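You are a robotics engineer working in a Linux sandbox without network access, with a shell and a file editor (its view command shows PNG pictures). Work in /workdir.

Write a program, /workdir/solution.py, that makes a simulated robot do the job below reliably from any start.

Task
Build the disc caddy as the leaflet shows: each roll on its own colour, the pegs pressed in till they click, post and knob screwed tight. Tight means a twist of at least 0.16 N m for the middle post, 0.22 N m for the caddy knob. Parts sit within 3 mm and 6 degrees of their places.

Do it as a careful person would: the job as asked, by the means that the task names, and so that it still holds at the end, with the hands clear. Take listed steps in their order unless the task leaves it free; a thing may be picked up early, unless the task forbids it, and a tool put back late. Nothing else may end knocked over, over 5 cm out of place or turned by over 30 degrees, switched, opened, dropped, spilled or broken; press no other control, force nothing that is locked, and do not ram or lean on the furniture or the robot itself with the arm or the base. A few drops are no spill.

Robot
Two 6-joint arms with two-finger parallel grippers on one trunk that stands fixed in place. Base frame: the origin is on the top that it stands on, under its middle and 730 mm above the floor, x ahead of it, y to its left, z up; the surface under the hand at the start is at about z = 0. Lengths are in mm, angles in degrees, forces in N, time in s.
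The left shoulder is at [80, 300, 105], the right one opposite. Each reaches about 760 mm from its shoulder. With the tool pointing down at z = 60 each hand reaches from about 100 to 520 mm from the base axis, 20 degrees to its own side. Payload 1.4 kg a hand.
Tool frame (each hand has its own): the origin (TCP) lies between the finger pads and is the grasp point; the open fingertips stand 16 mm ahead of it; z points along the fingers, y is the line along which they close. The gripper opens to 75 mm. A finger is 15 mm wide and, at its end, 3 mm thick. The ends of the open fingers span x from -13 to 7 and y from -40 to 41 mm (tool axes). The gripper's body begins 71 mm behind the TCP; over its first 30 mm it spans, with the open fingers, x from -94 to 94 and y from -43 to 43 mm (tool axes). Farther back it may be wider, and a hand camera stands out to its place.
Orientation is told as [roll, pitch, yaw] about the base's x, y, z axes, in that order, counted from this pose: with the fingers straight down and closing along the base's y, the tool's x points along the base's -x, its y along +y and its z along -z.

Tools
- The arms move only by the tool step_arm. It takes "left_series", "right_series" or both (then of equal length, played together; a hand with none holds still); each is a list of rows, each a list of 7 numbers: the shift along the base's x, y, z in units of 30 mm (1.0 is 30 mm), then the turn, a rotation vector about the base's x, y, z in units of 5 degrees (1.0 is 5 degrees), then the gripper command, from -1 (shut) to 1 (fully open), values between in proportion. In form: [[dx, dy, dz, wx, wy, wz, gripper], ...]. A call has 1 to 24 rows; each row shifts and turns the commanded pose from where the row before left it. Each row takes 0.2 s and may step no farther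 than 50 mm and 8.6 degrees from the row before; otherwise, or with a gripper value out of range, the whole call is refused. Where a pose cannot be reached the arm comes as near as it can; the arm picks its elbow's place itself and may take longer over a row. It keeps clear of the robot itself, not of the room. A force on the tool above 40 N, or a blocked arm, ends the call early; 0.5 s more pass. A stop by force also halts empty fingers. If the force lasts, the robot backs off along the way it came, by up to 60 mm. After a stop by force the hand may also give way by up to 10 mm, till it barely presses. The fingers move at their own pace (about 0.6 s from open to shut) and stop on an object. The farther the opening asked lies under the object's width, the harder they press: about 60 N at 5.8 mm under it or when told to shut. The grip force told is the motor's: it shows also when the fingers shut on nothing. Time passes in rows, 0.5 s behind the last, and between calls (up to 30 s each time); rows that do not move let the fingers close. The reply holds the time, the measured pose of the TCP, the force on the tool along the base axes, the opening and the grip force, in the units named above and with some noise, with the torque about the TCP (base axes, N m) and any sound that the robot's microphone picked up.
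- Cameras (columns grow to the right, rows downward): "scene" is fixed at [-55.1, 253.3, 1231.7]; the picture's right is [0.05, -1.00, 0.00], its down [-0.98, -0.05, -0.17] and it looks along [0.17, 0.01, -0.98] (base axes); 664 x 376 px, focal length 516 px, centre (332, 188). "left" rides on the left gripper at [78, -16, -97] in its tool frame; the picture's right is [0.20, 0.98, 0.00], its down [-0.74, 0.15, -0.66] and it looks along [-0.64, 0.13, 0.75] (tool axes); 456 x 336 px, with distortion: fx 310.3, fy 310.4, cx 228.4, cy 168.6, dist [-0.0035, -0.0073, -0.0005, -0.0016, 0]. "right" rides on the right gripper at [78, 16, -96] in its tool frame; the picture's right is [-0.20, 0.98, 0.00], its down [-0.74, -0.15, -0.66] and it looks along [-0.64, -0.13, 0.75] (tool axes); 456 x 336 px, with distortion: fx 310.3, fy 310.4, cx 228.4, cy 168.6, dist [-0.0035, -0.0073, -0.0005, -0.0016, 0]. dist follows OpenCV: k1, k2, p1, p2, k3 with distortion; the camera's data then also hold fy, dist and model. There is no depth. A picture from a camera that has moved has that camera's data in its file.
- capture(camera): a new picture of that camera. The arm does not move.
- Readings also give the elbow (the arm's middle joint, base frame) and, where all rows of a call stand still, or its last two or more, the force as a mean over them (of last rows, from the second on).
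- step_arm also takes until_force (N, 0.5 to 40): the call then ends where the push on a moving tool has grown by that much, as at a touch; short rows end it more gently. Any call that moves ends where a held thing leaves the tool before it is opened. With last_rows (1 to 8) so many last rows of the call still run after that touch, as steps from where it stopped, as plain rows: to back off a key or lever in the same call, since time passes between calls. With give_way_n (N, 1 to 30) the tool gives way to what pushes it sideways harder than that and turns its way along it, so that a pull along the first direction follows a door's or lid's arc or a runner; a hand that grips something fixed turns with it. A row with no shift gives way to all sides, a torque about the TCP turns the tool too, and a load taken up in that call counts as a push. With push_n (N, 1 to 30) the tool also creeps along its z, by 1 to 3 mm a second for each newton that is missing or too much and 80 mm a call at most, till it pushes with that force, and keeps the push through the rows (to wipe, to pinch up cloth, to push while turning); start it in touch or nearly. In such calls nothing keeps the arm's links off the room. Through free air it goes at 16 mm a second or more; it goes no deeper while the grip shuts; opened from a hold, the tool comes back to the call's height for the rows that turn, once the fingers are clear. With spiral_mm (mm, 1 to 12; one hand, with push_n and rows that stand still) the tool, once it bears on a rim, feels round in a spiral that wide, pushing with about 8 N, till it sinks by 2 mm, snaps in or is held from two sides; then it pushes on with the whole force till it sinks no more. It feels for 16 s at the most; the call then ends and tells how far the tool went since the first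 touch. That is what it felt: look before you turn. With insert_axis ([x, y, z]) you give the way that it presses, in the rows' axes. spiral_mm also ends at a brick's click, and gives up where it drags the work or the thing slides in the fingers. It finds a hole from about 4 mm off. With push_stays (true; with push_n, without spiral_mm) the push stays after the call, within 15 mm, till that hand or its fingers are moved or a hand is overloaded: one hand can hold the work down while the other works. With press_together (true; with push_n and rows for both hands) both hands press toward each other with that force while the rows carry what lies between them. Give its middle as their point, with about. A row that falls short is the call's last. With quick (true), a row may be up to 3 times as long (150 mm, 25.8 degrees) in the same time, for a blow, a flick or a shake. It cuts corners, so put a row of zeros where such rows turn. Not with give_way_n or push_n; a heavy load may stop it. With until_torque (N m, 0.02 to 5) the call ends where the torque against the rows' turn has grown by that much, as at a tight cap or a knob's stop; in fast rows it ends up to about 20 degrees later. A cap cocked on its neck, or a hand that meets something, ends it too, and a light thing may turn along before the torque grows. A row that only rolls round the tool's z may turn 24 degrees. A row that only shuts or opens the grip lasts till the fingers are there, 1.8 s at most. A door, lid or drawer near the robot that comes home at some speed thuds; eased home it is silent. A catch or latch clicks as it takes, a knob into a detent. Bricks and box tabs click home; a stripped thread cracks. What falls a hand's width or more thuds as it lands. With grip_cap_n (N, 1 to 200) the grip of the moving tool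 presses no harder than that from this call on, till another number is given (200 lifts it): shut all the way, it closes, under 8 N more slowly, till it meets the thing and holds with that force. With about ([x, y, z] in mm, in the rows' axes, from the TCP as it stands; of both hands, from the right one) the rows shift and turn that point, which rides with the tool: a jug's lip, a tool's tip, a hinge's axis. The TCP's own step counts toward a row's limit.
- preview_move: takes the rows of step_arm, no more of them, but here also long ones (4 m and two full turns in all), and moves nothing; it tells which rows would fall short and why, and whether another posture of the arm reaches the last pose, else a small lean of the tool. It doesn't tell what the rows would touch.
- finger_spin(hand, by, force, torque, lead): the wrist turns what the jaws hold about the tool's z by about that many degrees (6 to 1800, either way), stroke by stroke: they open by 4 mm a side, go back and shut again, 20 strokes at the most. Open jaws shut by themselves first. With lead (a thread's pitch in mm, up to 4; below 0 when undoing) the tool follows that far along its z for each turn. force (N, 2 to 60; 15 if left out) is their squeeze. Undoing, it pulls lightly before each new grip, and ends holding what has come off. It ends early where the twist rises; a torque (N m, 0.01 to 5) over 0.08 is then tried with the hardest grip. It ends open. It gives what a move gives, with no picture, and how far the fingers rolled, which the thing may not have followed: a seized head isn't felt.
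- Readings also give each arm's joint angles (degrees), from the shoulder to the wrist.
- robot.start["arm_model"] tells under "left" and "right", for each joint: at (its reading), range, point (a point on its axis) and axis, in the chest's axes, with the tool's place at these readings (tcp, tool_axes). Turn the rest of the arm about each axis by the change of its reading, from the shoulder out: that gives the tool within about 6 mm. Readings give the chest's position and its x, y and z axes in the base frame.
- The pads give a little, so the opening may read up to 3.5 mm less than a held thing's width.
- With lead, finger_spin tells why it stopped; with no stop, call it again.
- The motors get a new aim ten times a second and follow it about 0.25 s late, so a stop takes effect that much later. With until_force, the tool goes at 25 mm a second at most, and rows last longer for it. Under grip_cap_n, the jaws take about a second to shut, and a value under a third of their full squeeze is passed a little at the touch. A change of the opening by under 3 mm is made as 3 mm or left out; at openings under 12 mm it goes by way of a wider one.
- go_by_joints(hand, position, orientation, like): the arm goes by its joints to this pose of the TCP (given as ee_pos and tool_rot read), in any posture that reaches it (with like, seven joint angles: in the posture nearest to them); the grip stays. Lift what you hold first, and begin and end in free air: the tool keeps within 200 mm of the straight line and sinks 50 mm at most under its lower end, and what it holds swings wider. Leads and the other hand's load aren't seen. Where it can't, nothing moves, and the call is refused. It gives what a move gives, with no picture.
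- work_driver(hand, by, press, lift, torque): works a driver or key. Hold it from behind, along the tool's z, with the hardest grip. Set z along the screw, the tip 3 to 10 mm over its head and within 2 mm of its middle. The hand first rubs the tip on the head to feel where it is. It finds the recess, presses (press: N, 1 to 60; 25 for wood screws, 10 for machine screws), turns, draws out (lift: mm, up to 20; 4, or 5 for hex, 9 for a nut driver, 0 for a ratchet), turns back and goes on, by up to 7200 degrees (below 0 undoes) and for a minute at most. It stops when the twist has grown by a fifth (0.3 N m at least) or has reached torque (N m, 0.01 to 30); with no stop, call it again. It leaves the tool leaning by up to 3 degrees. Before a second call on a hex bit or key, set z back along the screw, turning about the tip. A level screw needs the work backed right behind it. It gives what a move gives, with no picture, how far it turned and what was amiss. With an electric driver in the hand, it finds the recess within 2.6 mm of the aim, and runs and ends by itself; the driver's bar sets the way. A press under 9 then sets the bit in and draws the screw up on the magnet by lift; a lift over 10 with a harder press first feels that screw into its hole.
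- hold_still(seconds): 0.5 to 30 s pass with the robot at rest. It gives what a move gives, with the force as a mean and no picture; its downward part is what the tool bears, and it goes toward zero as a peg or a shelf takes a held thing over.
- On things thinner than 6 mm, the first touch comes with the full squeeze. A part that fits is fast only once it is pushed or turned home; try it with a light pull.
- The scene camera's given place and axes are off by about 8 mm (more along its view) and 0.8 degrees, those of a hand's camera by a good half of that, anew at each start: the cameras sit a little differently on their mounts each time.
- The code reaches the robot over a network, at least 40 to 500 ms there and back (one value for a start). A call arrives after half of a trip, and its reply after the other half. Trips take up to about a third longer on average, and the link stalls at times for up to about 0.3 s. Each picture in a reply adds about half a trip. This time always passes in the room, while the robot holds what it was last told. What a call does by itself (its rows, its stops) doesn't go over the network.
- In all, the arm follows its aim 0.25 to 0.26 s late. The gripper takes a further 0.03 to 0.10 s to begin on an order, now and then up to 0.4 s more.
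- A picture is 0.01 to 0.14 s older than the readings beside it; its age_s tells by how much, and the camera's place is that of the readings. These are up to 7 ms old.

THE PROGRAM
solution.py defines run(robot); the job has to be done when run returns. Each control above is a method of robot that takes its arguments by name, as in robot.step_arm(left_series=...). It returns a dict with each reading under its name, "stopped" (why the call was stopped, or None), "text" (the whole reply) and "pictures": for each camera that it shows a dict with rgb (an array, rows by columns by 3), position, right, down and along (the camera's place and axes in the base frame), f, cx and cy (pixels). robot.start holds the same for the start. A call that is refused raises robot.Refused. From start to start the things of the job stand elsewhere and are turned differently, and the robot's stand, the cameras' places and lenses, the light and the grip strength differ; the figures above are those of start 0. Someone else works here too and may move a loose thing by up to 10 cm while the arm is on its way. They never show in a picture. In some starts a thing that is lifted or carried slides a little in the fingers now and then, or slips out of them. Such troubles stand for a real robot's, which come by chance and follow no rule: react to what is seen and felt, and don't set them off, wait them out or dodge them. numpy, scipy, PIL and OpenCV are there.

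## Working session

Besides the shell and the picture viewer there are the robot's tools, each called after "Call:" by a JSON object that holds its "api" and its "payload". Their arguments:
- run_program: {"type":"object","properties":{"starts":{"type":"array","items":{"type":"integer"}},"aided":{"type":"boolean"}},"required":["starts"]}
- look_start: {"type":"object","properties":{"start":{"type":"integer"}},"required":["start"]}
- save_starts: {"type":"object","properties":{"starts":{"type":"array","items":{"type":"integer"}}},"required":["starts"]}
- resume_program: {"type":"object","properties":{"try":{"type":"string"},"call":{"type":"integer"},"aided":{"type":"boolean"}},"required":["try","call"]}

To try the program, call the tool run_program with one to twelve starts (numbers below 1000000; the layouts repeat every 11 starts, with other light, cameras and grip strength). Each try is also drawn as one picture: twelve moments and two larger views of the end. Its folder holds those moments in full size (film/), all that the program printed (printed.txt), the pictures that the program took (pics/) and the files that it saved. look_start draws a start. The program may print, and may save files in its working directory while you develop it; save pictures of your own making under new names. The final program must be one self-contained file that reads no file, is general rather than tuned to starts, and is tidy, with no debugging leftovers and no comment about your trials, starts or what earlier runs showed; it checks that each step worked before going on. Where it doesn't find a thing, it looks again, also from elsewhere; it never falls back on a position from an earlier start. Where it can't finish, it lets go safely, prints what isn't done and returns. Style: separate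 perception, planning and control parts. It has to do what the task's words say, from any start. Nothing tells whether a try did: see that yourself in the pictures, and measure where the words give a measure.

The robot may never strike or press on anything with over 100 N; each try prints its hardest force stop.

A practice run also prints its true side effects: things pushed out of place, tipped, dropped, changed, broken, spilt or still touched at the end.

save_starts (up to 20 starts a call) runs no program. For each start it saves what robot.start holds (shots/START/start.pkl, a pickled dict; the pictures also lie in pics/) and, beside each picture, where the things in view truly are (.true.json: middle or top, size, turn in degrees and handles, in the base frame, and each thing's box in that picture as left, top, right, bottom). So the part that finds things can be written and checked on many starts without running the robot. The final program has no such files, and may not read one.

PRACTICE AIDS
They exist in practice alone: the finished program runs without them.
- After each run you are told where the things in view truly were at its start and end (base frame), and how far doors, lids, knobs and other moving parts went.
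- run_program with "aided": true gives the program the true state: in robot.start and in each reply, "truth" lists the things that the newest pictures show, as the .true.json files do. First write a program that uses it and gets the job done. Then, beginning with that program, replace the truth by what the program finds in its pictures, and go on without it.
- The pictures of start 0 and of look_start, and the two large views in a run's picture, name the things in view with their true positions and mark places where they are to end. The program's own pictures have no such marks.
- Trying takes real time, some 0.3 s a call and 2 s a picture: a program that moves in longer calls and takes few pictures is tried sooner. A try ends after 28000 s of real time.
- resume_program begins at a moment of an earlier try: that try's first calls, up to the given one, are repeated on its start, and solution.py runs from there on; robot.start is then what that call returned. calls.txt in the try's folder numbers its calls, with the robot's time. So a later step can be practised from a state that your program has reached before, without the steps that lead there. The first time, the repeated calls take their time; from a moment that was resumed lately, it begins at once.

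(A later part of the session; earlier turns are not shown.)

View /workdir/tmp/a.png

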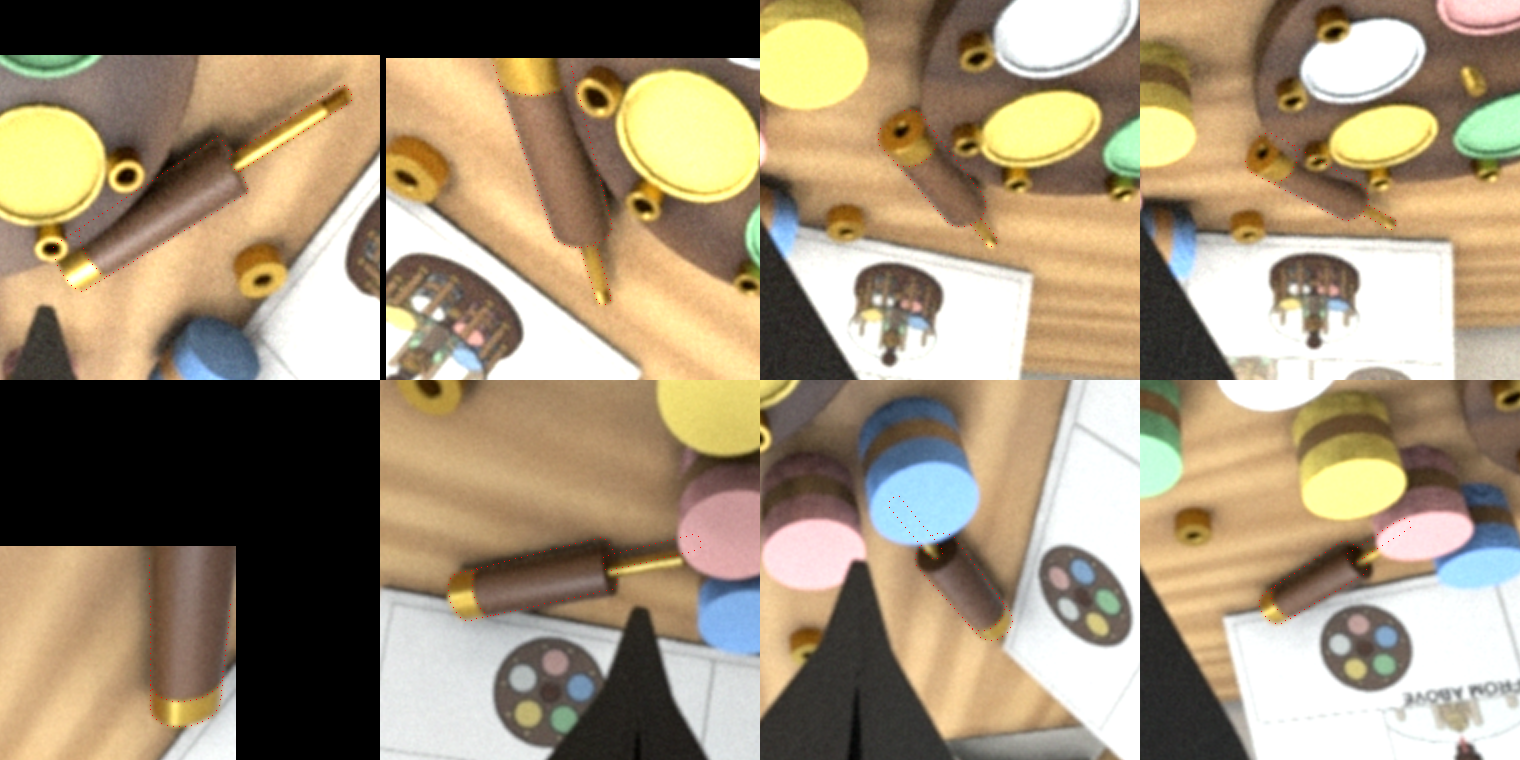

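```bash
cd /workdir && ls && wc -l src/* && cat mk.sh final.sh && ls bak | tail -5
```

```text
__pycache__
bak
bk.sh
dev.py
devba.py
devlog.py
devpeaks.txt
e1.py
e2.py
e3.py
e4.py
ed.py
explib.py
f_drop.py
f_look.py
f_pegs.py
f_rod.py
fake.py
final.sh
m1.py
m2.py
m3.py
m4.py
mk.sh
mont.py
nt.sh
old
p_self.py
pics
pk.sh
runs
shots
show.py
sm.sh
solution.py
src
start0
synth.py
t10.py
t11.py
t12.py
t13.py
t14.py
t15.py
t16.py
t17.py
t18.py
t19.py
t20.py
t21.py
t22.py
t23.py
t24.py
t25.py
t26.py
t27.py
t28.py
t29.py
t30.py
t31.py
t32.py
t33.py
t34.py
t35.py
t36.py
t37.py
t38.py
t4.py
t40.py
t41.py
t42.py
t43.py
t44.py
t45.py
t46.py
t47.py
t48.py
t49.py
t5.py
t50.py
t51.py
t52.py
t53.py
t54.py
t55.py
t56.py
t57.py
t58.py
t6.py
t60.py
t61.py
t62.py
t63.py
t64.py
t65.py
t66.py
t67.py
t68.py
t69.py
t7.py
t70.py
t71.py
t72.py
t73.py
t74.py
t75.py
t76.py
t77.py
t8.py
t80.py
t81.py
t82.py
t83.py
t84.py
t9.py
tmp
x1.py
x2.py
x3.py
    16 src/00_head.py
   239 src/10_geometry.py
   255 src/20_vision.py
    71 src/25_search.py
   176 src/30_models.py
    80 src/33_room.py
   329 src/35_world.py
   337 src/50_planning.py
   189 src/60_control.py
   391 src/70_skills.py
   181 src/80_job.py
  2264 total
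#!/bin/bash
# usage: mk.sh [RUN CK CALL] [extra.py] -> solution.py with the development log
cd /workdir; cat src/*.py $4 devlog.py > solution.py
if [ -n "$1" ]; then echo "RESUME = ('$1', '$2', $3)" >> solution.py; else echo "RESUME = None" >> solution.py; fi
python -m py_compile solution.py
#!/bin/bash
# builds the tidy solution.py (no development log)
cd /workdir; cat src/*.py | grep -v '# DEV$' > solution.py
python - <<'P'
import ast,re
s=open('/workdir/solution.py').read(); t=ast.parse(s)
names=set()
for n in ast.walk(t):
    if isinstance(n,(ast.FunctionDef,ast.ClassDef)): names.add(n.name)
    elif isinstance(n,ast.Name) and isinstance(n.ctx,ast.Store): names.add(n.id)
    elif isinstance(n,ast.Attribute) and isinstance(n.ctx,ast.Store): names.add(n.attr)
    elif isinstance(n,ast.arg): names.add(n.arg)
    elif isinstance(n,ast.alias): names.add((n.asname or n.name).split('.')[0])
print('used once:',sorted(n for n in names if len(re.findall(r'\b'+n+r'\b',s))<2))
print('lines',s.count('\n'),'longest',max(map(len,s.split('\n'))),'over 120:',sum(len(l)>120 for l in s.split('\n')), 'dev words:',re.findall(r'\bnote\(|checkpoint|resumed|DEV',s))
P
29_0846_w9a
29_0956_w9b
29_1029_w9c
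29_1106_w10a
29_1204_w10b
```

```bash
cd /workdir && cat src/00_head* src/10_geometry* src/20_vision*
```

```text
"""Build the disc caddy: post, five rolls, ten pegs, lid, collar, knob."""

import contextlib
import copy
import functools
import itertools
import math
import re
from dataclasses import dataclass, field

import cv2
import numpy as np
from scipy.optimize import least_squares
from scipy.spatial.transform import Rotation


# ======================================================================================
# Geometry and kinematics (mm, degrees; a pose is a 4 x 4 matrix)
# ======================================================================================

UP = np.array([0.0, 0.0, 1.0])
TOOL_DOWN = np.diag([-1.0, 1.0, -1.0])
JOINT_RANGE = np.array([[-148, 173], [-88, 118], [2, 175], [-88, 88], [2, 178], [-118, 118]], float)
UPPER_ARM, FOREARM, WRIST = 264.0, np.array([245.0, 0.0, 60.0]), 74.0
WRIST_TO_TCP = np.array([-44.05, 0.0, -166.3])


def rot_x(angle):
    c, s = math.cos(math.radians(angle)), math.sin(math.radians(angle))
    return np.array([[1, 0, 0], [0, c, -s], [0, s, c]])


def rot_y(angle):
    c, s = math.cos(math.radians(angle)), math.sin(math.radians(angle))
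    return np.array([[c, 0, s], [0, 1, 0], [-s, 0, c]])


def rot_z(angle):
    c, s = math.cos(math.radians(angle)), math.sin(math.radians(angle))
    return np.array([[c, -s, 0], [s, c, 0], [0, 0, 1]])


def turn(rotvec):
    return cv2.Rodrigues(np.radians(np.asarray(rotvec, float)))[0]


def turn_vector(rotation):
    return Rotation.from_matrix(rotation).as_rotvec(degrees=True)


def pose_of(position=(0, 0, 0), rotation=None):
    pose = np.eye(4)
    pose[:3, 3] = position
    if rotation is not None:
        pose[:3, :3] = rotation
    return pose


def inverse(pose):
    return pose_of(-pose[:3, :3].T @ pose[:3, 3], pose[:3, :3].T)


def carry(pose, points):
    return np.asarray(points, float) @ pose[:3, :3].T + pose[:3, 3]


def shifted(pose, shift):
    return pose_of(pose[:3, 3] + shift, pose[:3, :3])


def raised(pose, height):
    return shifted(pose, height * UP)


def nudged(pose, step):
    """The pose shifted by step[:3] and turned about its own origin by step[3:]."""
    return pose_of(pose[:3, 3] + step[:3], turn(step[3:]) @ pose[:3, :3])


def difference(pose, origin):
    """The step for which nudged(origin, step) is pose."""
    return np.r_[pose[:3, 3] - origin[:3, 3], turn_vector(pose[:3, :3] @ origin[:3, :3].T)]


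def swung(pose, centre, rotation):
    """The pose turned about a point."""
    return pose_of(centre + rotation @ (pose[:3, 3] - centre), rotation @ pose[:3, :3])


def length(vector):
    return float(np.linalg.norm(vector))


def spans(points, others):
    """Distances as seen from above."""
    return np.hypot(points[..., 0] - others[..., 0], points[..., 1] - others[..., 1])


def unit(vectors):
    vectors = np.asarray(vectors, float)
    return vectors / np.maximum(np.linalg.norm(vectors, axis=-1, keepdims=True), 1e-9)


def heading(vector):
    return math.degrees(math.atan2(vector[1], vector[0]))


def polar(radius, angle):
    return radius * rot_z(angle)[:, 0]


def frames_along(axes, fronts):
    """Rotations whose z lies along axes and whose x points as nearly as it can along fronts."""
    across = unit(np.cross(axes, fronts))
    return np.stack([np.cross(across, axes), across, np.broadcast_to(axes, across.shape)], -1)


def tool_pose(position, yaw, pitch=0.0):
    """A tool that closes level, faces along yaw, and whose fingers point ahead by pitch."""
    return pose_of(position, rot_z(yaw) @ rot_y(-pitch) @ TOOL_DOWN)


def yaw_of(tool):
    return heading(tool[:3, 1]) - 90


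class Chain:
    """The nominal kinematics of one arm."""

    def __init__(self, side):
        self.sign = 1.0 if side == "left" else -1.0
        self.foot = np.array([60.0, 300.0 * self.sign, 105.0])

    def frames(self, q):
        """The tool pose, a point on each joint's axis, and the axes."""
        s = self.sign
        r1 = rot_z(-s * q[0])
        r4 = r1 @ rot_y(q[1] + q[2] + q[3] - 180)
        r5 = r4 @ rot_x(s * (q[4] - 90))
        r6 = r5 @ rot_z(s * q[5])
        shoulder = self.foot + 20 * r1[:, 0]
        elbow = shoulder + r1 @ rot_y(q[1])[:, 2] * UPPER_ARM
        wrist = elbow + r1 @ rot_y(q[1] + q[2] - 90) @ FOREARM
        hub = wrist - WRIST * r4[:, 2]
        points = np.array([self.foot, shoulder, elbow, wrist, hub, hub])
        axes = np.array([-s * UP, r1[:, 1], r1[:, 1], r1[:, 1], s * r4[:, 0], s * r5[:, 2]])
        return pose_of(hub + r6 @ WRIST_TO_TCP, r6 @ TOOL_DOWN), points, axes

    def forward(self, q):
        return self.frames(q)[0]

    def inverse(self, pose):
        """The joint angles for a tool pose (limits not checked), or None if it is too far."""
        r6 = pose[:3, :3] @ TOOL_DOWN
        hub = pose[:3, 3] - r6 @ WRIST_TO_TCP - self.foot
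        swing = heading(hub)
        m = rot_z(-swing) @ r6
        pitch = math.degrees(math.atan2(m[0, 2], m[2, 2]))
        roll = -math.degrees(math.asin(np.clip(m[1, 2], -1, 1)))
        spin = math.degrees(math.atan2(m[1, 0], m[1, 1]))
        out, _, up = rot_z(-swing) @ hub + WRIST * rot_y(pitch)[:, 2] - [20, 0, 0]
        fore = length(FOREARM)
        cosine = (out ** 2 + up ** 2 - UPPER_ARM ** 2 - fore ** 2) / (2 * UPPER_ARM * fore)
        if abs(cosine) > 1:
            return None
        bend = math.acos(cosine)
        q2 = math.degrees(math.atan2(out, up) - math.atan2(fore * math.sin(bend), UPPER_ARM + fore * cosine))
        q3 = math.degrees(bend + math.atan2(FOREARM[2], FOREARM[0]))
        s = self.sign
        return np.array([-s * swing, q2, q3, pitch + 180 - q2 - q3, 90 + s * roll, s * spin])

    def weight_torques(self, q):
        """Roughly what the arm's own weight asks of each joint, in N m."""
        pose, points, axes = self.frames(q)
        torques = np.zeros(6)
        masses = [(1.4, (points[1] + points[2]) / 2, 2), (1.0, (points[2] + points[3]) / 2, 3),
                  (0.4, points[3], 3), (0.4, points[4], 4), (0.9, carry(pose, [-30, 0, -95]), 6)]
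        for mass, centre, count in masses:
            lever = centre - points[:count]
            torques[:count] += 0.00981 * mass * (axes[:count, 1] * lever[:, 0] - axes[:count, 0] * lever[:, 1])
        return torques


def joint_margin(q):
    """How far the joints are from their ends and the elbow from being stretched, in degrees."""
    if q is None:
        return -90.0
    return float(min((q - JOINT_RANGE[:, 0]).min(), (JOINT_RANGE[:, 1] - q).min(), (q[2] - 30) / 2))


class ArmModel:
    """Where tool and camera truly are at given joint readings: offsets, sag, play and the camera's mount."""

    ERROR_SPREAD = np.r_[np.full(6, 2.5), 0.2, 0.2, 1.0, 1.0, 0.2, 0.5]

    def __init__(self, chain, mount, errors=np.zeros(12), stand=np.eye(4)):
        self.chain, self.mount, self.errors, self.stand = chain, mount, errors, stand
        self.foot = carry(stand, chain.foot)

    def joint_errors(self, q):
        torques = self.chain.weight_torques(q)
        sag, play = self.errors[6:10] * torques[1:5], self.errors[10:] * np.tanh(torques[4:] / 0.04)
        return self.errors[:6] + np.r_[0, sag, 0] + np.r_[np.zeros(4), play]

    def tool(self, q):
        return self.stand @ self.chain.forward(q + self.joint_errors(q))

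    def links(self, q):
        """Where shoulder and elbow are, and the pose of the wrist's motor."""
        _, points, axes = self.chain.frames(q + self.errors[:6])
        ahead, across = self.chain.sign * axes[4], axes[3]
        wrist = pose_of(points[4], np.c_[ahead, across, np.cross(ahead, across)])
        return *carry(self.stand, points[1:3]), self.stand @ wrist

    def camera(self, q):
        return self.tool(q) @ self.mount

    def angles(self, tool):
        """The readings at which the tool truly has this pose, or None."""
        q = self.chain.inverse(inverse(self.stand) @ tool)
        return None if q is None else q - self.joint_errors(q - self.joint_errors(q))

    def margin(self, tool):
        return joint_margin(self.angles(tool))

    def bearing(self, point):
        return heading(point - self.foot)

    def shifted_to(self, seen, known):
        """This model in the frame of another arm, by one thing's pose as each of them has it."""
        return ArmModel(self.chain, self.mount, self.errors, known @ inverse(seen) @ self.stand)

    def calibrated(self, sightings):
        """The model that best explains (readings, pose of one level thing as the camera saw it) pairs.

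        Also gives that thing's pose and each sighting's misfit in units of its expected noise."""
        def model_of(x):
            return ArmModel(self.chain, pose_of(x[12:15], turn(x[15:18])) @ self.mount, x[:12], self.stand)

        def level_pose(x):
            return pose_of(x[18:21], rot_z(x[21]))

        def misfits(x):
            model, pose = model_of(x), level_pose(x)
            return np.array([difference(model.camera(q) @ seen, pose) for q, seen in sightings]) / noise

        noise = np.array([0.7, 0.7, 0.4, 0.14, 0.14, 0.25])
        spread = np.r_[self.ERROR_SPREAD, np.full(3, 0.4), np.full(3, 0.3)]
        first = self.camera(sightings[0][0]) @ sightings[0][1]
        guess = np.r_[self.errors, np.zeros(6), first[:2, 3], 0, heading(first[:3, 0])]
        x = least_squares(lambda x: np.r_[misfits(x).ravel(), x[:18] / spread, x[20] / 0.5],
                          guess, loss="soft_l1", f_scale=1.5, max_nfev=40).x
        return model_of(x), level_pose(x), abs(misfits(x)).max(1)


# ======================================================================================
# Perception: pictures, and fitting the outlines of known shapes to them
# ======================================================================================

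FAINT_EDGE = 4.0
EDGE_BIAS = 0.25
NEAREST = 75.0


def sample(image, pixels):
    """Bilinear look-up of an image at an array of (column, row) pairs."""
    flat = np.asarray(pixels, np.float32).reshape(-1, 2)
    count = len(flat)
    grid = np.pad(flat, ((0, -count % 512 + 512 * (count == 0)), (0, 0))).reshape(-1, 512, 2)
    values = cv2.remap(image, grid, None, cv2.INTER_LINEAR, borderMode=cv2.BORDER_REPLICATE)
    return values.reshape(-1, *image.shape[2:])[:count].reshape(np.shape(pixels)[:-1] + image.shape[2:])


def told_camera_pose(picture):
    u, _, vt = np.linalg.svd(np.array([picture["right"], picture["down"], picture["along"]]).T)
    return pose_of(picture["position"], u @ vt)


class View:
    """A picture with its camera's lens and pose, and a mask of the pixels that the hand hides."""

    def __init__(self, picture, pose=None):
        self.rgb = np.asarray(picture["rgb"], np.float32)
        self.pose = told_camera_pose(picture) if pose is None else pose
        self.focal = np.array([picture["f"], picture.get("fy", picture["f"])], float)
        self.centre = np.array([picture["cx"], picture["cy"]], float)
        self.distortion = np.asarray(picture.get("dist", np.zeros(5)), float)
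        self.hidden = np.zeros(self.rgb.shape[:2], np.uint8)
        self.angles, self.cast = None, np.zeros(3)

    @property
    def eye(self):
        return self.pose[:3, 3]

    def without(self, things):
        """The same picture, with some things masked."""
        view = copy.copy(self)
        view.hidden = self.hidden.copy()
        view.hide(carry(thing.pose, piece.points) for thing in things for piece in thing.shape.pieces)
        return view

    def seen_from(self, pose):
        """The same picture, with another pose of its camera and nothing masked."""
        view = copy.copy(self)
        view.pose, view.hidden = pose, np.zeros_like(self.hidden)
        return view

    def tone_image(self):
        logs = np.log(cv2.GaussianBlur(self.rgb, (0, 0), 0.8) + 6)
        return logs @ np.array([[1 / 3, 1, 0.5], [1 / 3, -1, 0.5], [1 / 3, 0, -1]], np.float32)

    def tones(self, pixels):
        """Log brightness, red over green, and yellow over blue, without the camera's cast."""
        return sample(self.tone_image, pixels) - self.cast

    def hide(self, solids):
        """Mask convex sets of points, such as the pieces of the hand."""
        mask = np.zeros_like(self.hidden)
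        for points in solids:
            pixels = self.project(points[self.local(points)[:, 2] > 5])
            if len(pixels) >= 3:
                cv2.fillConvexPoly(mask, cv2.convexHull(np.round(pixels).astype(np.int32)), 1)
        self.hidden |= cv2.dilate(mask, np.ones((7, 7), np.uint8))

    def local(self, points):
        return (points - self.eye) @ self.pose[:3, :3]

    def project(self, points):
        local = self.local(points)
        depth = np.maximum(local[..., 2], 1.0)
        x, y = np.clip(local[..., 0] / depth, -20, 20), np.clip(local[..., 1] / depth, -20, 20)
        k1, k2, p1, p2, k3 = self.distortion
        r2 = np.minimum(x * x + y * y, 1.5)
        k = 1 + r2 * (k1 + r2 * (k2 + r2 * k3))
        bent = np.stack([x * k + 2 * p1 * x * y + p2 * (r2 + 2 * x * x),
                         y * k + 2 * p2 * x * y + p1 * (r2 + 2 * y * y)], -1)
        return bent * self.focal + self.centre

    def shows(self, pixels, border=3):
        """Which pixels lie in the picture and are not hidden by the hand."""
        rows, columns = self.hidden.shape
        u, v = pixels[..., 0], pixels[..., 1]
        inside = (u >= border) & (u < columns - border) & (v >= border) & (v < rows - border)
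        free = self.hidden[np.clip(v, 0, rows - 1).astype(int), np.clip(u, 0, columns - 1).astype(int)] == 0
        return inside & free

    def pixel_rates(self, points, normals):
        """By how many pixels each point moves along its normal for a millimetre along each axis."""
        local = self.local(points)
        scaled = normals * self.focal / local[:, 2:]
        along = -(scaled * local[:, :2]).sum(1) / local[:, 2]
        return np.c_[scaled, along] @ self.pose[:3, :3].T


def outline(view, shape, pose, others=(), spacing=3.0):
    """The visible points of a shape's outlines: place, pixel, outward normal, expected contrast."""
    found = []
    for piece in shape.pieces:
        world = carry(pose, piece.points)
        ahead = view.local(world)[:, 2] > 8
        if ahead.sum() < 3:
            continue
        own, pixels = piece.points[ahead], view.project(world[ahead])
        ring = cv2.convexHull(pixels.astype(np.float32), returnPoints=False).ravel()
        ring = np.r_[ring, ring[0]]
        edges = np.diff(pixels[ring], axis=0)
        run = np.r_[0, np.cumsum(np.linalg.norm(edges, axis=1) + 1e-9)]
        count = int(np.clip(run[-1] / spacing, 8, 400))
        stops = (np.arange(count) + 0.5) * run[-1] / count
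        k = np.searchsorted(run, stops) - 1
        share = ((stops - run[k]) / (run[k + 1] - run[k]))[:, None]
        points = own[ring[k]] * (1 - share) + own[ring[k + 1]] * share
        keep = (points[:, 2] >= piece.span[0]) & (points[:, 2] <= piece.span[1])
        normals = unit(edges[k][:, ::-1] * [1, -1])
        found.append(np.c_[points, normals, np.tile(piece.contrast, (count, 1))][keep])
    table = np.vstack(found) if found else np.zeros((0, 8))
    points = carry(pose, table[:, :3])
    pixels = view.project(points)
    keep = view.shows(pixels) & (view.local(points)[:, 2] > NEAREST)
    keep[keep] = ~shape.blocks(pose, points[keep], view.eye, -0.4)
    for other in others:
        keep[keep] = ~other.shape.blocks(other.pose, points[keep], view.eye, 1.5)
    return Outline(points[keep], pixels[keep], table[keep, 3:5], table[keep, 5:8])


@dataclass
class Outline:
    points: np.ndarray
    pixels: np.ndarray
    normals: np.ndarray
    contrast: np.ndarray


def edge_strength(steps, contrast):
    """The size of colour steps along the expected contrast, or in any colour where none is expected."""
    contrast = contrast.reshape(len(contrast), *[1] * (steps.ndim - 2), 3)
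    return np.where(contrast.any(-1), (steps * contrast).sum(-1), np.linalg.norm(steps, axis=-1))


def nearest_edges(view, line, reach):
    """For each outline point, the distance in pixels to the picture's edge, and that edge's strength."""
    offsets = np.arange(-reach - 1.5, reach + 1.51, 0.5)
    across = line.pixels[:, None] + line.normals[:, None] * offsets[:, None]
    along = (line.normals[:, ::-1] * [1, -1])[:, None]
    profile = sum(sample(view.rgb, across + k * along) for k in (-1.5, -0.5, 0.5, 1.5)) / 4
    steps = (profile[:, 4:] - profile[:, :-4] + profile[:, 3:-1] - profile[:, 1:-3]) / 2
    strength, offsets = edge_strength(steps, line.contrast), offsets[2:-2]
    before, middle, after = strength[:, :-2], strength[:, 1:-1], strength[:, 2:]
    peaks = np.where((middle >= before) & (middle >= after) & (middle > 0), middle, 0)
    best = np.argmax(peaks * np.exp(-0.7 * (offsets[1:-1] / reach) ** 2), axis=1)
    pick = np.arange(len(best)), best
    bend = np.minimum(before[pick] - 2 * middle[pick] + after[pick], -1e-6)
    return offsets[1:-1][best] + 0.25 * (before[pick] - after[pick]) / bend, peaks[pick]


@dataclass
class Fit:
    """A fitted pose, and the share and the number of outline points that agree with the picture."""
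    pose: np.ndarray
    support: float
    count: int


def best_fit(fits):
    return max(fits, key=lambda fit: fit.count * fit.support)


def fit_pose(view, shape, pose, spread, others=(), reaches=(6, 4, 3, 2, 2), frame=None, start=None):
    """Fit a shape's pose to the picture's edges.

    spread is the doubt about pose, along and about the axes of frame (or the vertical through its origin)."""
    frame = pose_of(pose[:3, 3]) if frame is None else frame
    basis = np.kron(np.eye(2), frame[:3, :3].T)
    basis[:3, 3:] = frame[:3, :3].T @ np.radians(np.cross(np.eye(3), frame[:3, 3] - pose[:3, 3])).T
    prior = np.diag(np.r_[np.zeros(6), EDGE_BIAS ** -2])
    prior[:6, :6] = basis.T @ np.diag(np.asarray(spread, float) ** -2.0) @ basis
    fit = Fit(pose if start is None else start, 0.0, 0)
    for reach in reaches:
        line = outline(view, shape, fit.pose, others)
        if len(line.points) < 8:
            return Fit(pose, 0.0, 0)
        gap, strength = nearest_edges(view, line, reach)
        rates = view.pixel_rates(line.points, line.normals)
        rates = np.c_[rates, np.radians(np.cross(line.points - fit.pose[:3, 3], rates)), np.ones(len(gap))]
        trust = np.clip((strength - FAINT_EDGE / 2) / (3 * FAINT_EDGE), 0, 1)
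        drift, step = np.r_[difference(fit.pose, pose), 0], np.zeros(7)
        for tolerance in (reach / 2, reach / 3, reach / 4, reach / 4):
            weight = trust / (1 + ((gap - rates @ step) / tolerance) ** 2)
            step = np.linalg.solve(rates.T @ (rates * weight[:, None]) + prior, rates.T @ (weight * gap) - prior @ drift)
        agrees = (abs(gap - rates @ step) < 1.0) & (strength > FAINT_EDGE)
        fit = Fit(nudged(fit.pose, step[:6]), float(agrees.mean()), int(agrees.sum()))
    return fit


@dataclass
class Piece:
    """A convex set of points whose outline shows as an edge, between the heights of span."""
    points: np.ndarray
    contrast: tuple = (0.0, 0.0, 0.0)
    span: tuple = (-np.inf, np.inf)


def turned_piece(profile, centre=(0, 0), **keywords):
    """A body of revolution from (radius, height) pairs."""
    count = int(12 * math.sqrt(max(radius for radius, _ in profile)))
    angles = np.arange(count) * 2 * np.pi / count
    rings = [np.c_[centre[0] + r * np.cos(angles), centre[1] + r * np.sin(angles), np.full(count, z)]
             for r, z in profile]
    return Piece(np.vstack(rings), **keywords)


@dataclass
class Shape:
    """Outline pieces, and cylinders (x, y, radius, bottom, top) for the solid: opaque ones and open or clear ones."""
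    pieces: list
    cylinders: list = field(default_factory=list)
    see_through: list = field(default_factory=list)

    @property
    def bulk(self):
        return np.array(self.cylinders + self.see_through, float)

    def joined(self, members):
        """This shape with others that are fixed to it, given as (shape, place of its foot)."""
        pieces, cylinders = list(self.pieces), list(self.cylinders)
        for shape, place in members:
            x, y, z = place
            pieces += [Piece(piece.points + place, piece.contrast, np.add(piece.span, z)) for piece in shape.pieces]
            cylinders += [np.add(cylinder, (x, y, 0, z, z)) for cylinder in shape.cylinders]
        return Shape(pieces, cylinders, self.see_through)

    def blocks(self, pose, points, eye, grow):
        """Which points this shape hides from the eye."""
        back = inverse(pose)
        start = carry(back, points)
        ray = carry(back, eye) - start
        rise = np.where(abs(ray[:, 2]) < 1e-6, 1e-6, ray[:, 2])
        flat = np.maximum((ray[:, :2] ** 2).sum(1), 1e-9)
        hidden = np.zeros(len(points), bool)
        for x, y, radius, bottom, top in self.cylinders:
            ends = (np.array([[bottom + 0.3], [top + min(grow, 0.5)]]) - start[:, 2]) / rise
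            first, last = np.maximum(ends.min(0), 0), np.minimum(ends.max(0), 1)
            offset = start[:, :2] - [x, y]
            nearest = np.clip(-(offset * ray[:, :2]).sum(1) / flat, first, last)
            distance = np.linalg.norm(offset + nearest[:, None] * ray[:, :2], axis=1)
            hidden |= (last > first) & (distance < radius + grow)
        return hidden
```

```bash
cd /workdir && cat src/25_search* src/30_models* src/33_room*
```

```text
# ======================================================================================
# Perception: searching the table
# ======================================================================================

@dataclass
class Probe:
    """Pairs of points on the two sides of a thing's outline, and the tone expected on the inner side.

    Its x axis points to the camera, unless the thing's own heading is searched for."""
    inside: np.ndarray
    outside: np.ndarray
    tones: np.ndarray

    @staticmethod
    def of(pairs):
        return Probe(*(np.array(column, float) for column in zip(*pairs)))

    def thinned(self, stride):
        return Probe(self.inside[::stride], self.outside[::stride], self.tones[::stride])


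def side_pairs(radius, heights, tone, gap):
    front = math.sqrt(radius ** 2 - (radius - gap) ** 2)
    return [((front, side * (radius - gap), z), (0, side * (radius + gap), z), tone)
            for z in heights for side in (-1, 1)]


def rim_pairs(radius, height, angles, tone, gap, centre=(0, 0, 0)):
    middle = np.add(centre, height * UP)
    return [(middle + polar(radius - gap, a), middle + polar(radius + gap, a), tone) for a in angles]


def seam_pairs(radius, inner, outer, tone):
    """Pairs above each other on the side of a cylinder that faces the camera."""
    return [(polar(radius, a) + inner * UP, polar(radius, a) + outer * UP, tone) for a in (-40, 0, 40)]


def table_spots(low, high, step):
    xs, ys = np.arange(low[0], high[0], step), np.arange(low[1], high[1], step)
    return np.stack(np.meshgrid(xs, ys, [0.0], indexing="ij"), -1).reshape(-1, 3)


def probe_scores(views, probe, spots, axis=UP, fronts=None):
    """How well a probe fits at each spot with its z along axis, from 0 to 1, over the views that show the spot."""
    spread = np.array([0.5, 0.1, 0.1]) + np.outer(abs(probe.tones[:, 2]), [0, 0.02, 0.2])
    total, weight = np.zeros(len(spots)), np.full(len(spots), 0.25)
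    middles = spots + probe.inside[:, 2].mean() * axis
    for view in views:
        pixels, depth = view.project(middles), view.local(middles)[:, 2]
        near = np.flatnonzero((depth > 40) & (abs(pixels - view.centre) < view.centre + 40).all(1))
        frames = frames_along(axis, view.eye - spots[near] if fronts is None else fronts[near]).swapaxes(1, 2)
        inner, outer = (view.project(spots[near, None] + points @ frames) for points in (probe.inside, probe.outside))
        seen = view.shows(inner) & view.shows(outer)
        inner, outer = view.tones(inner), view.tones(outer)
        likeness = np.exp(-0.5 * (((inner - probe.tones) / spread) ** 2).sum(-1))
        step = 1 - np.exp(-(((inner - outer) / [0.2, 0.1, 0.12]) ** 2).sum(-1))
        sharpness = np.clip(view.focal[0] / depth[near], 0, 1) ** 2 if len(views) > 1 else 1.0
        total[near] += sharpness * (likeness * step * seen).mean(1)
        weight[near] += sharpness * seen.mean(1)
    return total / weight


def sifted_scores(views, probe, spots, axis=UP):
    """probe_scores for the spots that look best at a first glance, and 0 for the others."""
    glance = probe_scores(views, probe.thinned(5), spots, axis)
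    best = np.argsort(-glance)[:max(len(spots) // 20, 300)]
    scores = np.zeros(len(spots))
    scores[best] = probe_scores(views, probe, spots[best], axis)
    return scores


# ======================================================================================
# The shapes of the hand and of the kit (origin at the foot of a thing, z up)
# ======================================================================================

# The robot's camera mast, the arms' feet and their plates, as cylinders (x, y, radius, top)
ROBOT_CYLINDERS = [(0, 0, 58, 70), (0, 0, 42, 150), (-35, 0, 45, 280), (-100, 0, 60, 900),
                   (60, 300, 52, 105), (60, -300, 52, 105), *((60, y, 42, 8) for y in (-365, -235, 235, 365))]
UPPER_ARM_RADIUS = 38.0
WRIST_MOTOR = np.array(list(itertools.product((0, 50, 100), (-33, 33), (-33, 35))), float)
FULL_OPENING = 75.0
PAD = np.array([-1.0, 0.0, 10.0])
# z, least x, greatest x, and the inner and outer face measured from half the opening
FINGER_LEVELS = [(16.2, -4.5, 6.4, 0.1, 2.9), (2.9, -16.6, 6.4, 0.1, 5.2), (-10.8, -29.3, 6.5, 1.0, 7.6),
                 (-28.0, -45.2, 6.6, 2.1, 14.7), (-39.0, -54.0, 7.0, 3.0, 19.5), (-50.0, -73.0, 7.0, 4.0, 24.5),
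                 (-56.5, -94.0, 7.0, 4.5, 25.5), (-68.0, -94.0, 7.0, 4.5, 25.5)]
# The ranges of x, y and z of the gripper's body, its camera and the wrist
HAND_BOXES = [((-94, 7), (-43, 43), (-101, -62.5)), ((68, 102), (-32, 32), (-122, -88)),
              ((-75, -13), (-31, 31), (-140, -101)), ((-13, 30), (-14, 14), (-145, -122)),
              ((30, 68), (-22, 22), (-130, -108)), ((-76, -12), (-32, 32), (-195, -140))]


def finger_sections(opening):
    """The fingers as 2 x 2 x 2 arrays of corners, tips first."""
    return [np.array([[[(x, side * (opening / 2 + y), level[0]) for y in level[3:]] for x in level[1:3]]
                      for level in pair])
            for pair in zip(FINGER_LEVELS, FINGER_LEVELS[1:]) for side in (-1, 1)]


def hand_sections(opening, boxes=HAND_BOXES):
    boxes = [np.array(list(itertools.product(*box)), float).reshape(2, 2, 2, 3) for box in boxes]
    return finger_sections(opening) + boxes


@functools.lru_cache
def hand_points(opening, spacing=20):
    """Points all over the surface of the hand."""
    points = []
    for corners in hand_sections(opening):
        sizes = [np.linalg.norm(np.diff(corners, axis=axis), axis=-1).max() for axis in range(3)]
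        blends = [np.linspace([1, 0], [0, 1], int(size / spacing) + 2) for size in sizes]
        grid = np.einsum("ai,bj,ck,ijkd->abcd", *blends, corners)
        skin = np.ones(grid.shape[:3], bool)
        skin[1:-1, 1:-1, 1:-1] = False
        points.append(grid[skin])
    return np.vstack(points)


def finger_shape(opening):
    """The outline of the dark fingers' ends, without their outer rear corners, which are cut away."""
    ends = [corners.reshape(8, 3)[[0, 2, 3, 4, 6, 7]] for corners in finger_sections(opening)[:6]]
    spans = [(3.5, 99), (-10, 2.3), (-27, -11.5)]
    return Shape([Piece(end, tuple(unit([1, 0.9, 0.7])), spans[k // 2]) for k, end in enumerate(ends)])


COLOURS = {"green": (80, 140, 95), "blue": (80, 120, 180), "pink": (190, 135, 140),
           "white": (190, 195, 205), "yellow": (190, 170, 60)}
TONES = {"green": (4.8, -0.36, 0.11), "blue": (4.85, -0.29, -0.4), "pink": (4.95, 0.25, 0.13),
         "white": (5.2, -0.03, -0.02), "yellow": (4.95, 0.1, 0.68),
         "walnut top": (4.1, 0.15, 0.19), "walnut side": (3.45, 0.29, 0.48),
         "brass top": (4.7, 0.19, 0.85), "brass side": (3.95, 0.38, 1.3), "bore": (3.2, 0.35, 0.7),
         "band": (3.95, 0.26, 0.53), "beech": (4.35, 0.22, 0.45), "under the lid": (4.65, 0.07, 0.15),
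         "hole": (3.45, 0.28, 0.56), "table": (4.54, 0.21, 0.445)}

BASE_TOP, SOCKET_TOP, STUD_TOP = 22.0, 34.9, 36.0
THREAD_LEAD = 1.25
POCKETS = {colour: polar(57.8, 72 * k) for k, colour in enumerate(COLOURS)}
SOCKETS = [polar(88.0, 72 * k + side * 15.92) for k in range(5) for side in (-1, 1)]
RACK_HOLES = [np.array([40.0 * k, 24.0 * side, 8.0]) for k in range(-2, 3) for side in (-1, 1)]


def base_shape():
    pieces = [turned_piece([(105.25, 0), (105.25, 21.15)], contrast=unit([1, 0.8, 0.4]), span=(18, 99))]
    from_brass = unit([-0.7, -0.7, 0.5])
    pieces.append(turned_piece([(3.45, BASE_TOP), (3.45, STUD_TOP)], contrast=from_brass))
    for colour, centre in POCKETS.items():
        to_wood = unit(np.subtract((60, 45, 45), COLOURS[colour]))
        pieces.append(turned_piece([(28.25, 26.2), (28.25, 26.65)], centre, contrast=to_wood))
    for centre in SOCKETS:
        pieces.append(turned_piece([(5.07, SOCKET_TOP)], centre, contrast=unit([1, 0.8, 0.1])))
        pieces.append(turned_piece([(6.75, BASE_TOP), (6.75, SOCKET_TOP)], centre, contrast=from_brass))
    sockets = [(x, y, 6.75, BASE_TOP, SOCKET_TOP) for x, y, _ in SOCKETS]
    return Shape(pieces, [(0, 0, 104, 0, 20.5), *sockets], [(0, 0, 106, 0, 27)])


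def base_probe(filled):
    """The colours round the base: its pockets, or the tops of the rolls that stand in them."""
    return Probe.of([pair for colour, centre in POCKETS.items() for pair in rim_pairs(
        *((25, 70) if colour in filled else (28, 26)), range(0, 360, 45), TONES[colour], 7, centre)])


BASE_SHAPE = base_shape()
BASE_EDGE = Probe.of(rim_pairs(105, 21, range(0, 360, 12), TONES["walnut top"], 7))
RACK_SHAPE = Shape([Piece(np.array([(x, y, 18.0) for x in (-100.2, 100.2) for y in (-42.1, 42.1)]))],
                   [(x, 0, 42, 0, 17) for x in (-58, -20, 20, 58)])
HOLE_SHAPE = Shape([Piece(np.array([(x, y, 10.0) for x in (-4.5, 4.5) for y in (-4.5, 4.5)]), unit([1, 0.8, 0.5]))])
HOLE_PROBE = Probe.of(rim_pairs(5, 10, range(0, 360, 60), TONES["hole"], 4.5))


@dataclass(eq=False)
class Kind:
    """What a sort of part looks like, how it is taken, and how far above its seat it meets the caddy.

    A part with a thread also has the height at which that catches, and the twist that makes it tight."""
    name: str
    shape: Shape
    probe: Probe
    grip_height: float
    grip_width: float
    squeeze: float
    pitches: tuple
    entry: float
    catch: float = 0.0
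    tight: float = 0.0

    @property
    def height(self):
        return self.shape.bulk[:, 4].max()

    @property
    def radius(self):
        return self.shape.bulk[:, 2].max()


def roll_kind(colour):
    top, side = TONES[colour], np.subtract(TONES[colour], (0.6, 0, 0))
    shape = Shape([turned_piece([(25, 0), (25, 48)])] + [turned_piece([(25, z)]) for z in (17, 31, 48)],
                  [(0, 0, 25, 0, 48)])
    probe = Probe.of(side_pairs(25, (8, 39), side, 4) + rim_pairs(25, 48, range(60, 301, 30), top, 5)
                     + seam_pairs(25, 24, 39, TONES["band"]) + seam_pairs(25, 39, 24, side)
                     + seam_pairs(25, 9, 24, side))
    return Kind(colour + " roll", shape, probe, 39, 50, 20, (8, 0, 16, 24, 32, -8, 40, -16, -24), 13)


ROLLS = {colour: roll_kind(colour) for colour in COLOURS}
POST = Kind(
    "post",
    Shape([turned_piece([(13.8, 0.7), (13.8, 92.3)]), turned_piece([(13.8, 16.5)]),
           turned_piece([(4, 92), (4, 142.2), (2.8, 143.7)])],
          [(0, 0, 13.8, 0, 92), (0, 0, 4, 92, 143)]),
    Probe.of(side_pairs(14, range(22, 90, 12), TONES["walnut side"], 4) + side_pairs(14, (7,), TONES["brass side"], 4)
             + seam_pairs(14, 7, 22, TONES["brass side"]) + seam_pairs(14, 22, 7, TONES["walnut side"])
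             + side_pairs(4, (108, 124), TONES["brass side"], 4)),
    76, 28, 200, (0, 8, 16, 24, 32), 14, 6, 0.16)
PEG = Kind(
    "peg",
    Shape([turned_piece([(6, 10)] + [(6 * math.cos(a), 75 + 6 * math.sin(a)) for a in np.linspace(0, 1.5, 6)])],
          [(0, 0, 4.8, 0, 10), (0, 0, 6, 10, 76), (0, 0, 3, 76, 80)]),
    Probe.of(side_pairs(6, range(18, 76, 8), TONES["beech"], 2.5)
             + [((0, y, 78), (-5, 2 * y, 84), TONES["beech"]) for y in (-2, 0, 2)]),
    62, 12, 200, (0, 8, 16, 24, 32), 10)
LID = Kind(
    "lid",
    Shape([turned_piece([(103.1, 0), (103.1, 4)]), turned_piece([(19.7, 4.3), (19.7, 25.9)]),
           turned_piece([(19.7, 25.9)]), turned_piece([(4.5, 26)])], [(0, 0, 19.7, 4.3, 26)], [(0, 0, 104, 0, 4)]),
    Probe.of(rim_pairs(104, 4, range(0, 360, 24), TONES["under the lid"], 7)
             + rim_pairs(20, 26, range(90, 271, 30), TONES["beech"], 5)
             + [(polar(30, a) + 4 * UP, polar(20, a) + 15 * UP, TONES["under the lid"]) for a in range(-60, 61, 20)]),
    16, 40, 200, (20, 24, 16, 28, 34, 8, 0), 52)
COLLAR = Kind(
    "collar",
    Shape([turned_piece([(12.6, 0), (12.6, 15.8)]), turned_piece([(5.2, 16)])], [(0, 0, 12.6, 0, 16)]),
    Probe.of(side_pairs(13, (4, 10), TONES["brass side"], 3) + rim_pairs(13, 16, range(90, 271, 45), TONES["brass top"], 4)
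             + [(polar(13, a) + 6 * UP, polar(19, a), TONES["brass side"]) for a in (-40, 0, 40)]
             + [((0, 0, 16), (0, y, 16), TONES["bore"]) for y in (-9, 9)]),
    12, 25, 200, (20, 24, 16, 28, 34, 8, 0), 26)
KNOB = Kind(
    "knob",
    Shape([turned_piece([(12.2, 0), (12.2, 14)]),
           turned_piece([(14.6, 14), (17.7, 18), (18, 23), (17.4, 31.2), (12.5, 35.2), (5, 37)])],
          [(0, 0, 12.2, 0, 14), (0, 0, 14.6, 14, 34), (0, 0, 17.4, 18, 31), (0, 0, 8, 30, 36)]),
    Probe.of(side_pairs(18, (20, 26), TONES["walnut side"], 4) + side_pairs(12, (3,), TONES["walnut side"], 4)
             + [(polar(9, a) + 35 * UP, polar(24, a) + 32 * UP, TONES["walnut top"]) for a in range(100, 261, 40)]
             + [(polar(12, a) + 5 * UP, polar(19, a), TONES["walnut side"]) for a in (-40, 0, 40)]),
    25, 36, 200, (20, 24, 16, 28, 34, 8, 0), 12, 8, 0.22)


# ======================================================================================
# Perception: the walls beside the table and the leaflets behind the kit
# ======================================================================================

TABLE_LOW, TABLE_HIGH = (-40.0, -620.0), (620.0, 900.0)
WALL_BEYOND_TABLE, OVERVIEW_DOUBT = 15.0, 25.0
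LEAFLET_LEAN, LEAFLET_TOP = 0.55, 290.0


def colour_cast(views):
    """A camera's cast, from the table's wood: the yellower half of what the views show of its top."""
    points = table_spots((100, -450), (450, 600), 6)
    pixels = [view.project(points) for view in views]
    tones = np.vstack([sample(view.tone_image, seen[view.shows(seen)]) for view, seen in zip(views, pixels)])
    return np.median(tones[tones[:, 2] >= np.median(tones[:, 2])], axis=0) - TONES["table"]


def ground_map(view, xs, ys):
    """For a grid on the table: where the view shows it, where it shows wood, and where paper."""
    points = np.stack(np.broadcast_arrays(xs[:, None], ys[None], 0.0), -1)
    pixels = view.project(points)
    seen = view.shows(pixels) & (view.local(points)[..., 2] > 40)
    light, _, yellow = np.moveaxis(view.tones(pixels), -1, 0)
    return np.array([seen, seen & (yellow > 0.26), seen & (yellow < 0.26) & (light > 4.3)])


class Room:
    """What the arms have to keep off, apart from the things on the table."""

    def __init__(self, overview):
        overview.cast = colour_cast([overview])
        self.left, self.right = (sign * (self.wall_distance(overview, sign) - OVERVIEW_DOUBT) for sign in (1, -1))
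        self.ys = np.arange(TABLE_LOW[1], TABLE_HIGH[1], 5.0)
        self.leaflet_foot = np.full(len(self.ys), 2000.0)
        self.berth = 12.0

    @staticmethod
    def wall_distance(overview, sign):
        """Where the table ends on one side. A wall may stand there."""
        distances = np.arange(380.0, 1100.0, 5.0)
        seen, wood, _ = ground_map(overview, np.arange(-40.0, 600.0, 8.0), sign * distances).sum(1)
        table = np.flatnonzero(wood >= 6)
        if len(table) == 0 or seen[table[-1] + 1:table[-1] + 17].sum() < 500:
            return 2000.0
        return distances[table[-1]] + WALL_BEYOND_TABLE

    def refine_walls(self, views):
        """Measure the walls again in closer views, where these show them."""
        def refined(wall):
            ys = wall + np.sign(wall) * np.arange(-60, 70, 4.0)
            seen, wood, _ = sum(ground_map(view, np.arange(-20.0, 500.0, 8.0), ys).astype(int) for view in views).sum(1)
            table = np.flatnonzero(wood > 0.5 * seen)
            if len(table) == 0 or seen[table[-1] + 1:table[-1] + 4].sum() < 90:
                return wall
            return ys[table[-1]] + np.sign(wall) * WALL_BEYOND_TABLE

        self.left, self.right = refined(self.left), refined(self.right)

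    def add_leaflets(self, views, cylinders):
        """Note where the table gives way to large sheets that are none of the known things."""
        xs = np.arange(250.0, 720.0, 5.0)
        seen, wood, paper = sum(ground_map(view, xs, self.ys).astype(int) for view in views)
        sheet = (paper > 0) & (wood < 0.4 * seen) & (self.ys < self.left - 30) & (self.ys > self.right + 30)
        for x, y, radius, _ in cylinders:
            sheet &= np.hypot(xs[:, None] - x, self.ys - y) > radius + 6
        sheet = cv2.morphologyEx(cv2.medianBlur(sheet.astype(np.uint8), 7), cv2.MORPH_OPEN, np.ones((5, 21)))
        foot = np.where(sheet.any(0), xs[sheet.argmax(0)], 2000.0)
        foot = cv2.erode(foot[None], np.ones((1, 9)))[0]
        self.leaflet_foot = np.minimum(self.leaflet_foot, foot)

    def clearance(self, points):
        x, y, z = points.T
        ahead = np.interp(y, self.ys, self.leaflet_foot) + LEAFLET_LEAN * z - x
        leaflet = np.maximum(ahead / math.hypot(1, LEAFLET_LEAN), z - LEAFLET_TOP)
        return float(min(leaflet.min(), self.left - y.max(), y.min() - self.right)) - self.berth

    def allow_closer(self):
        self.berth = max(self.berth - 6, 0)
```

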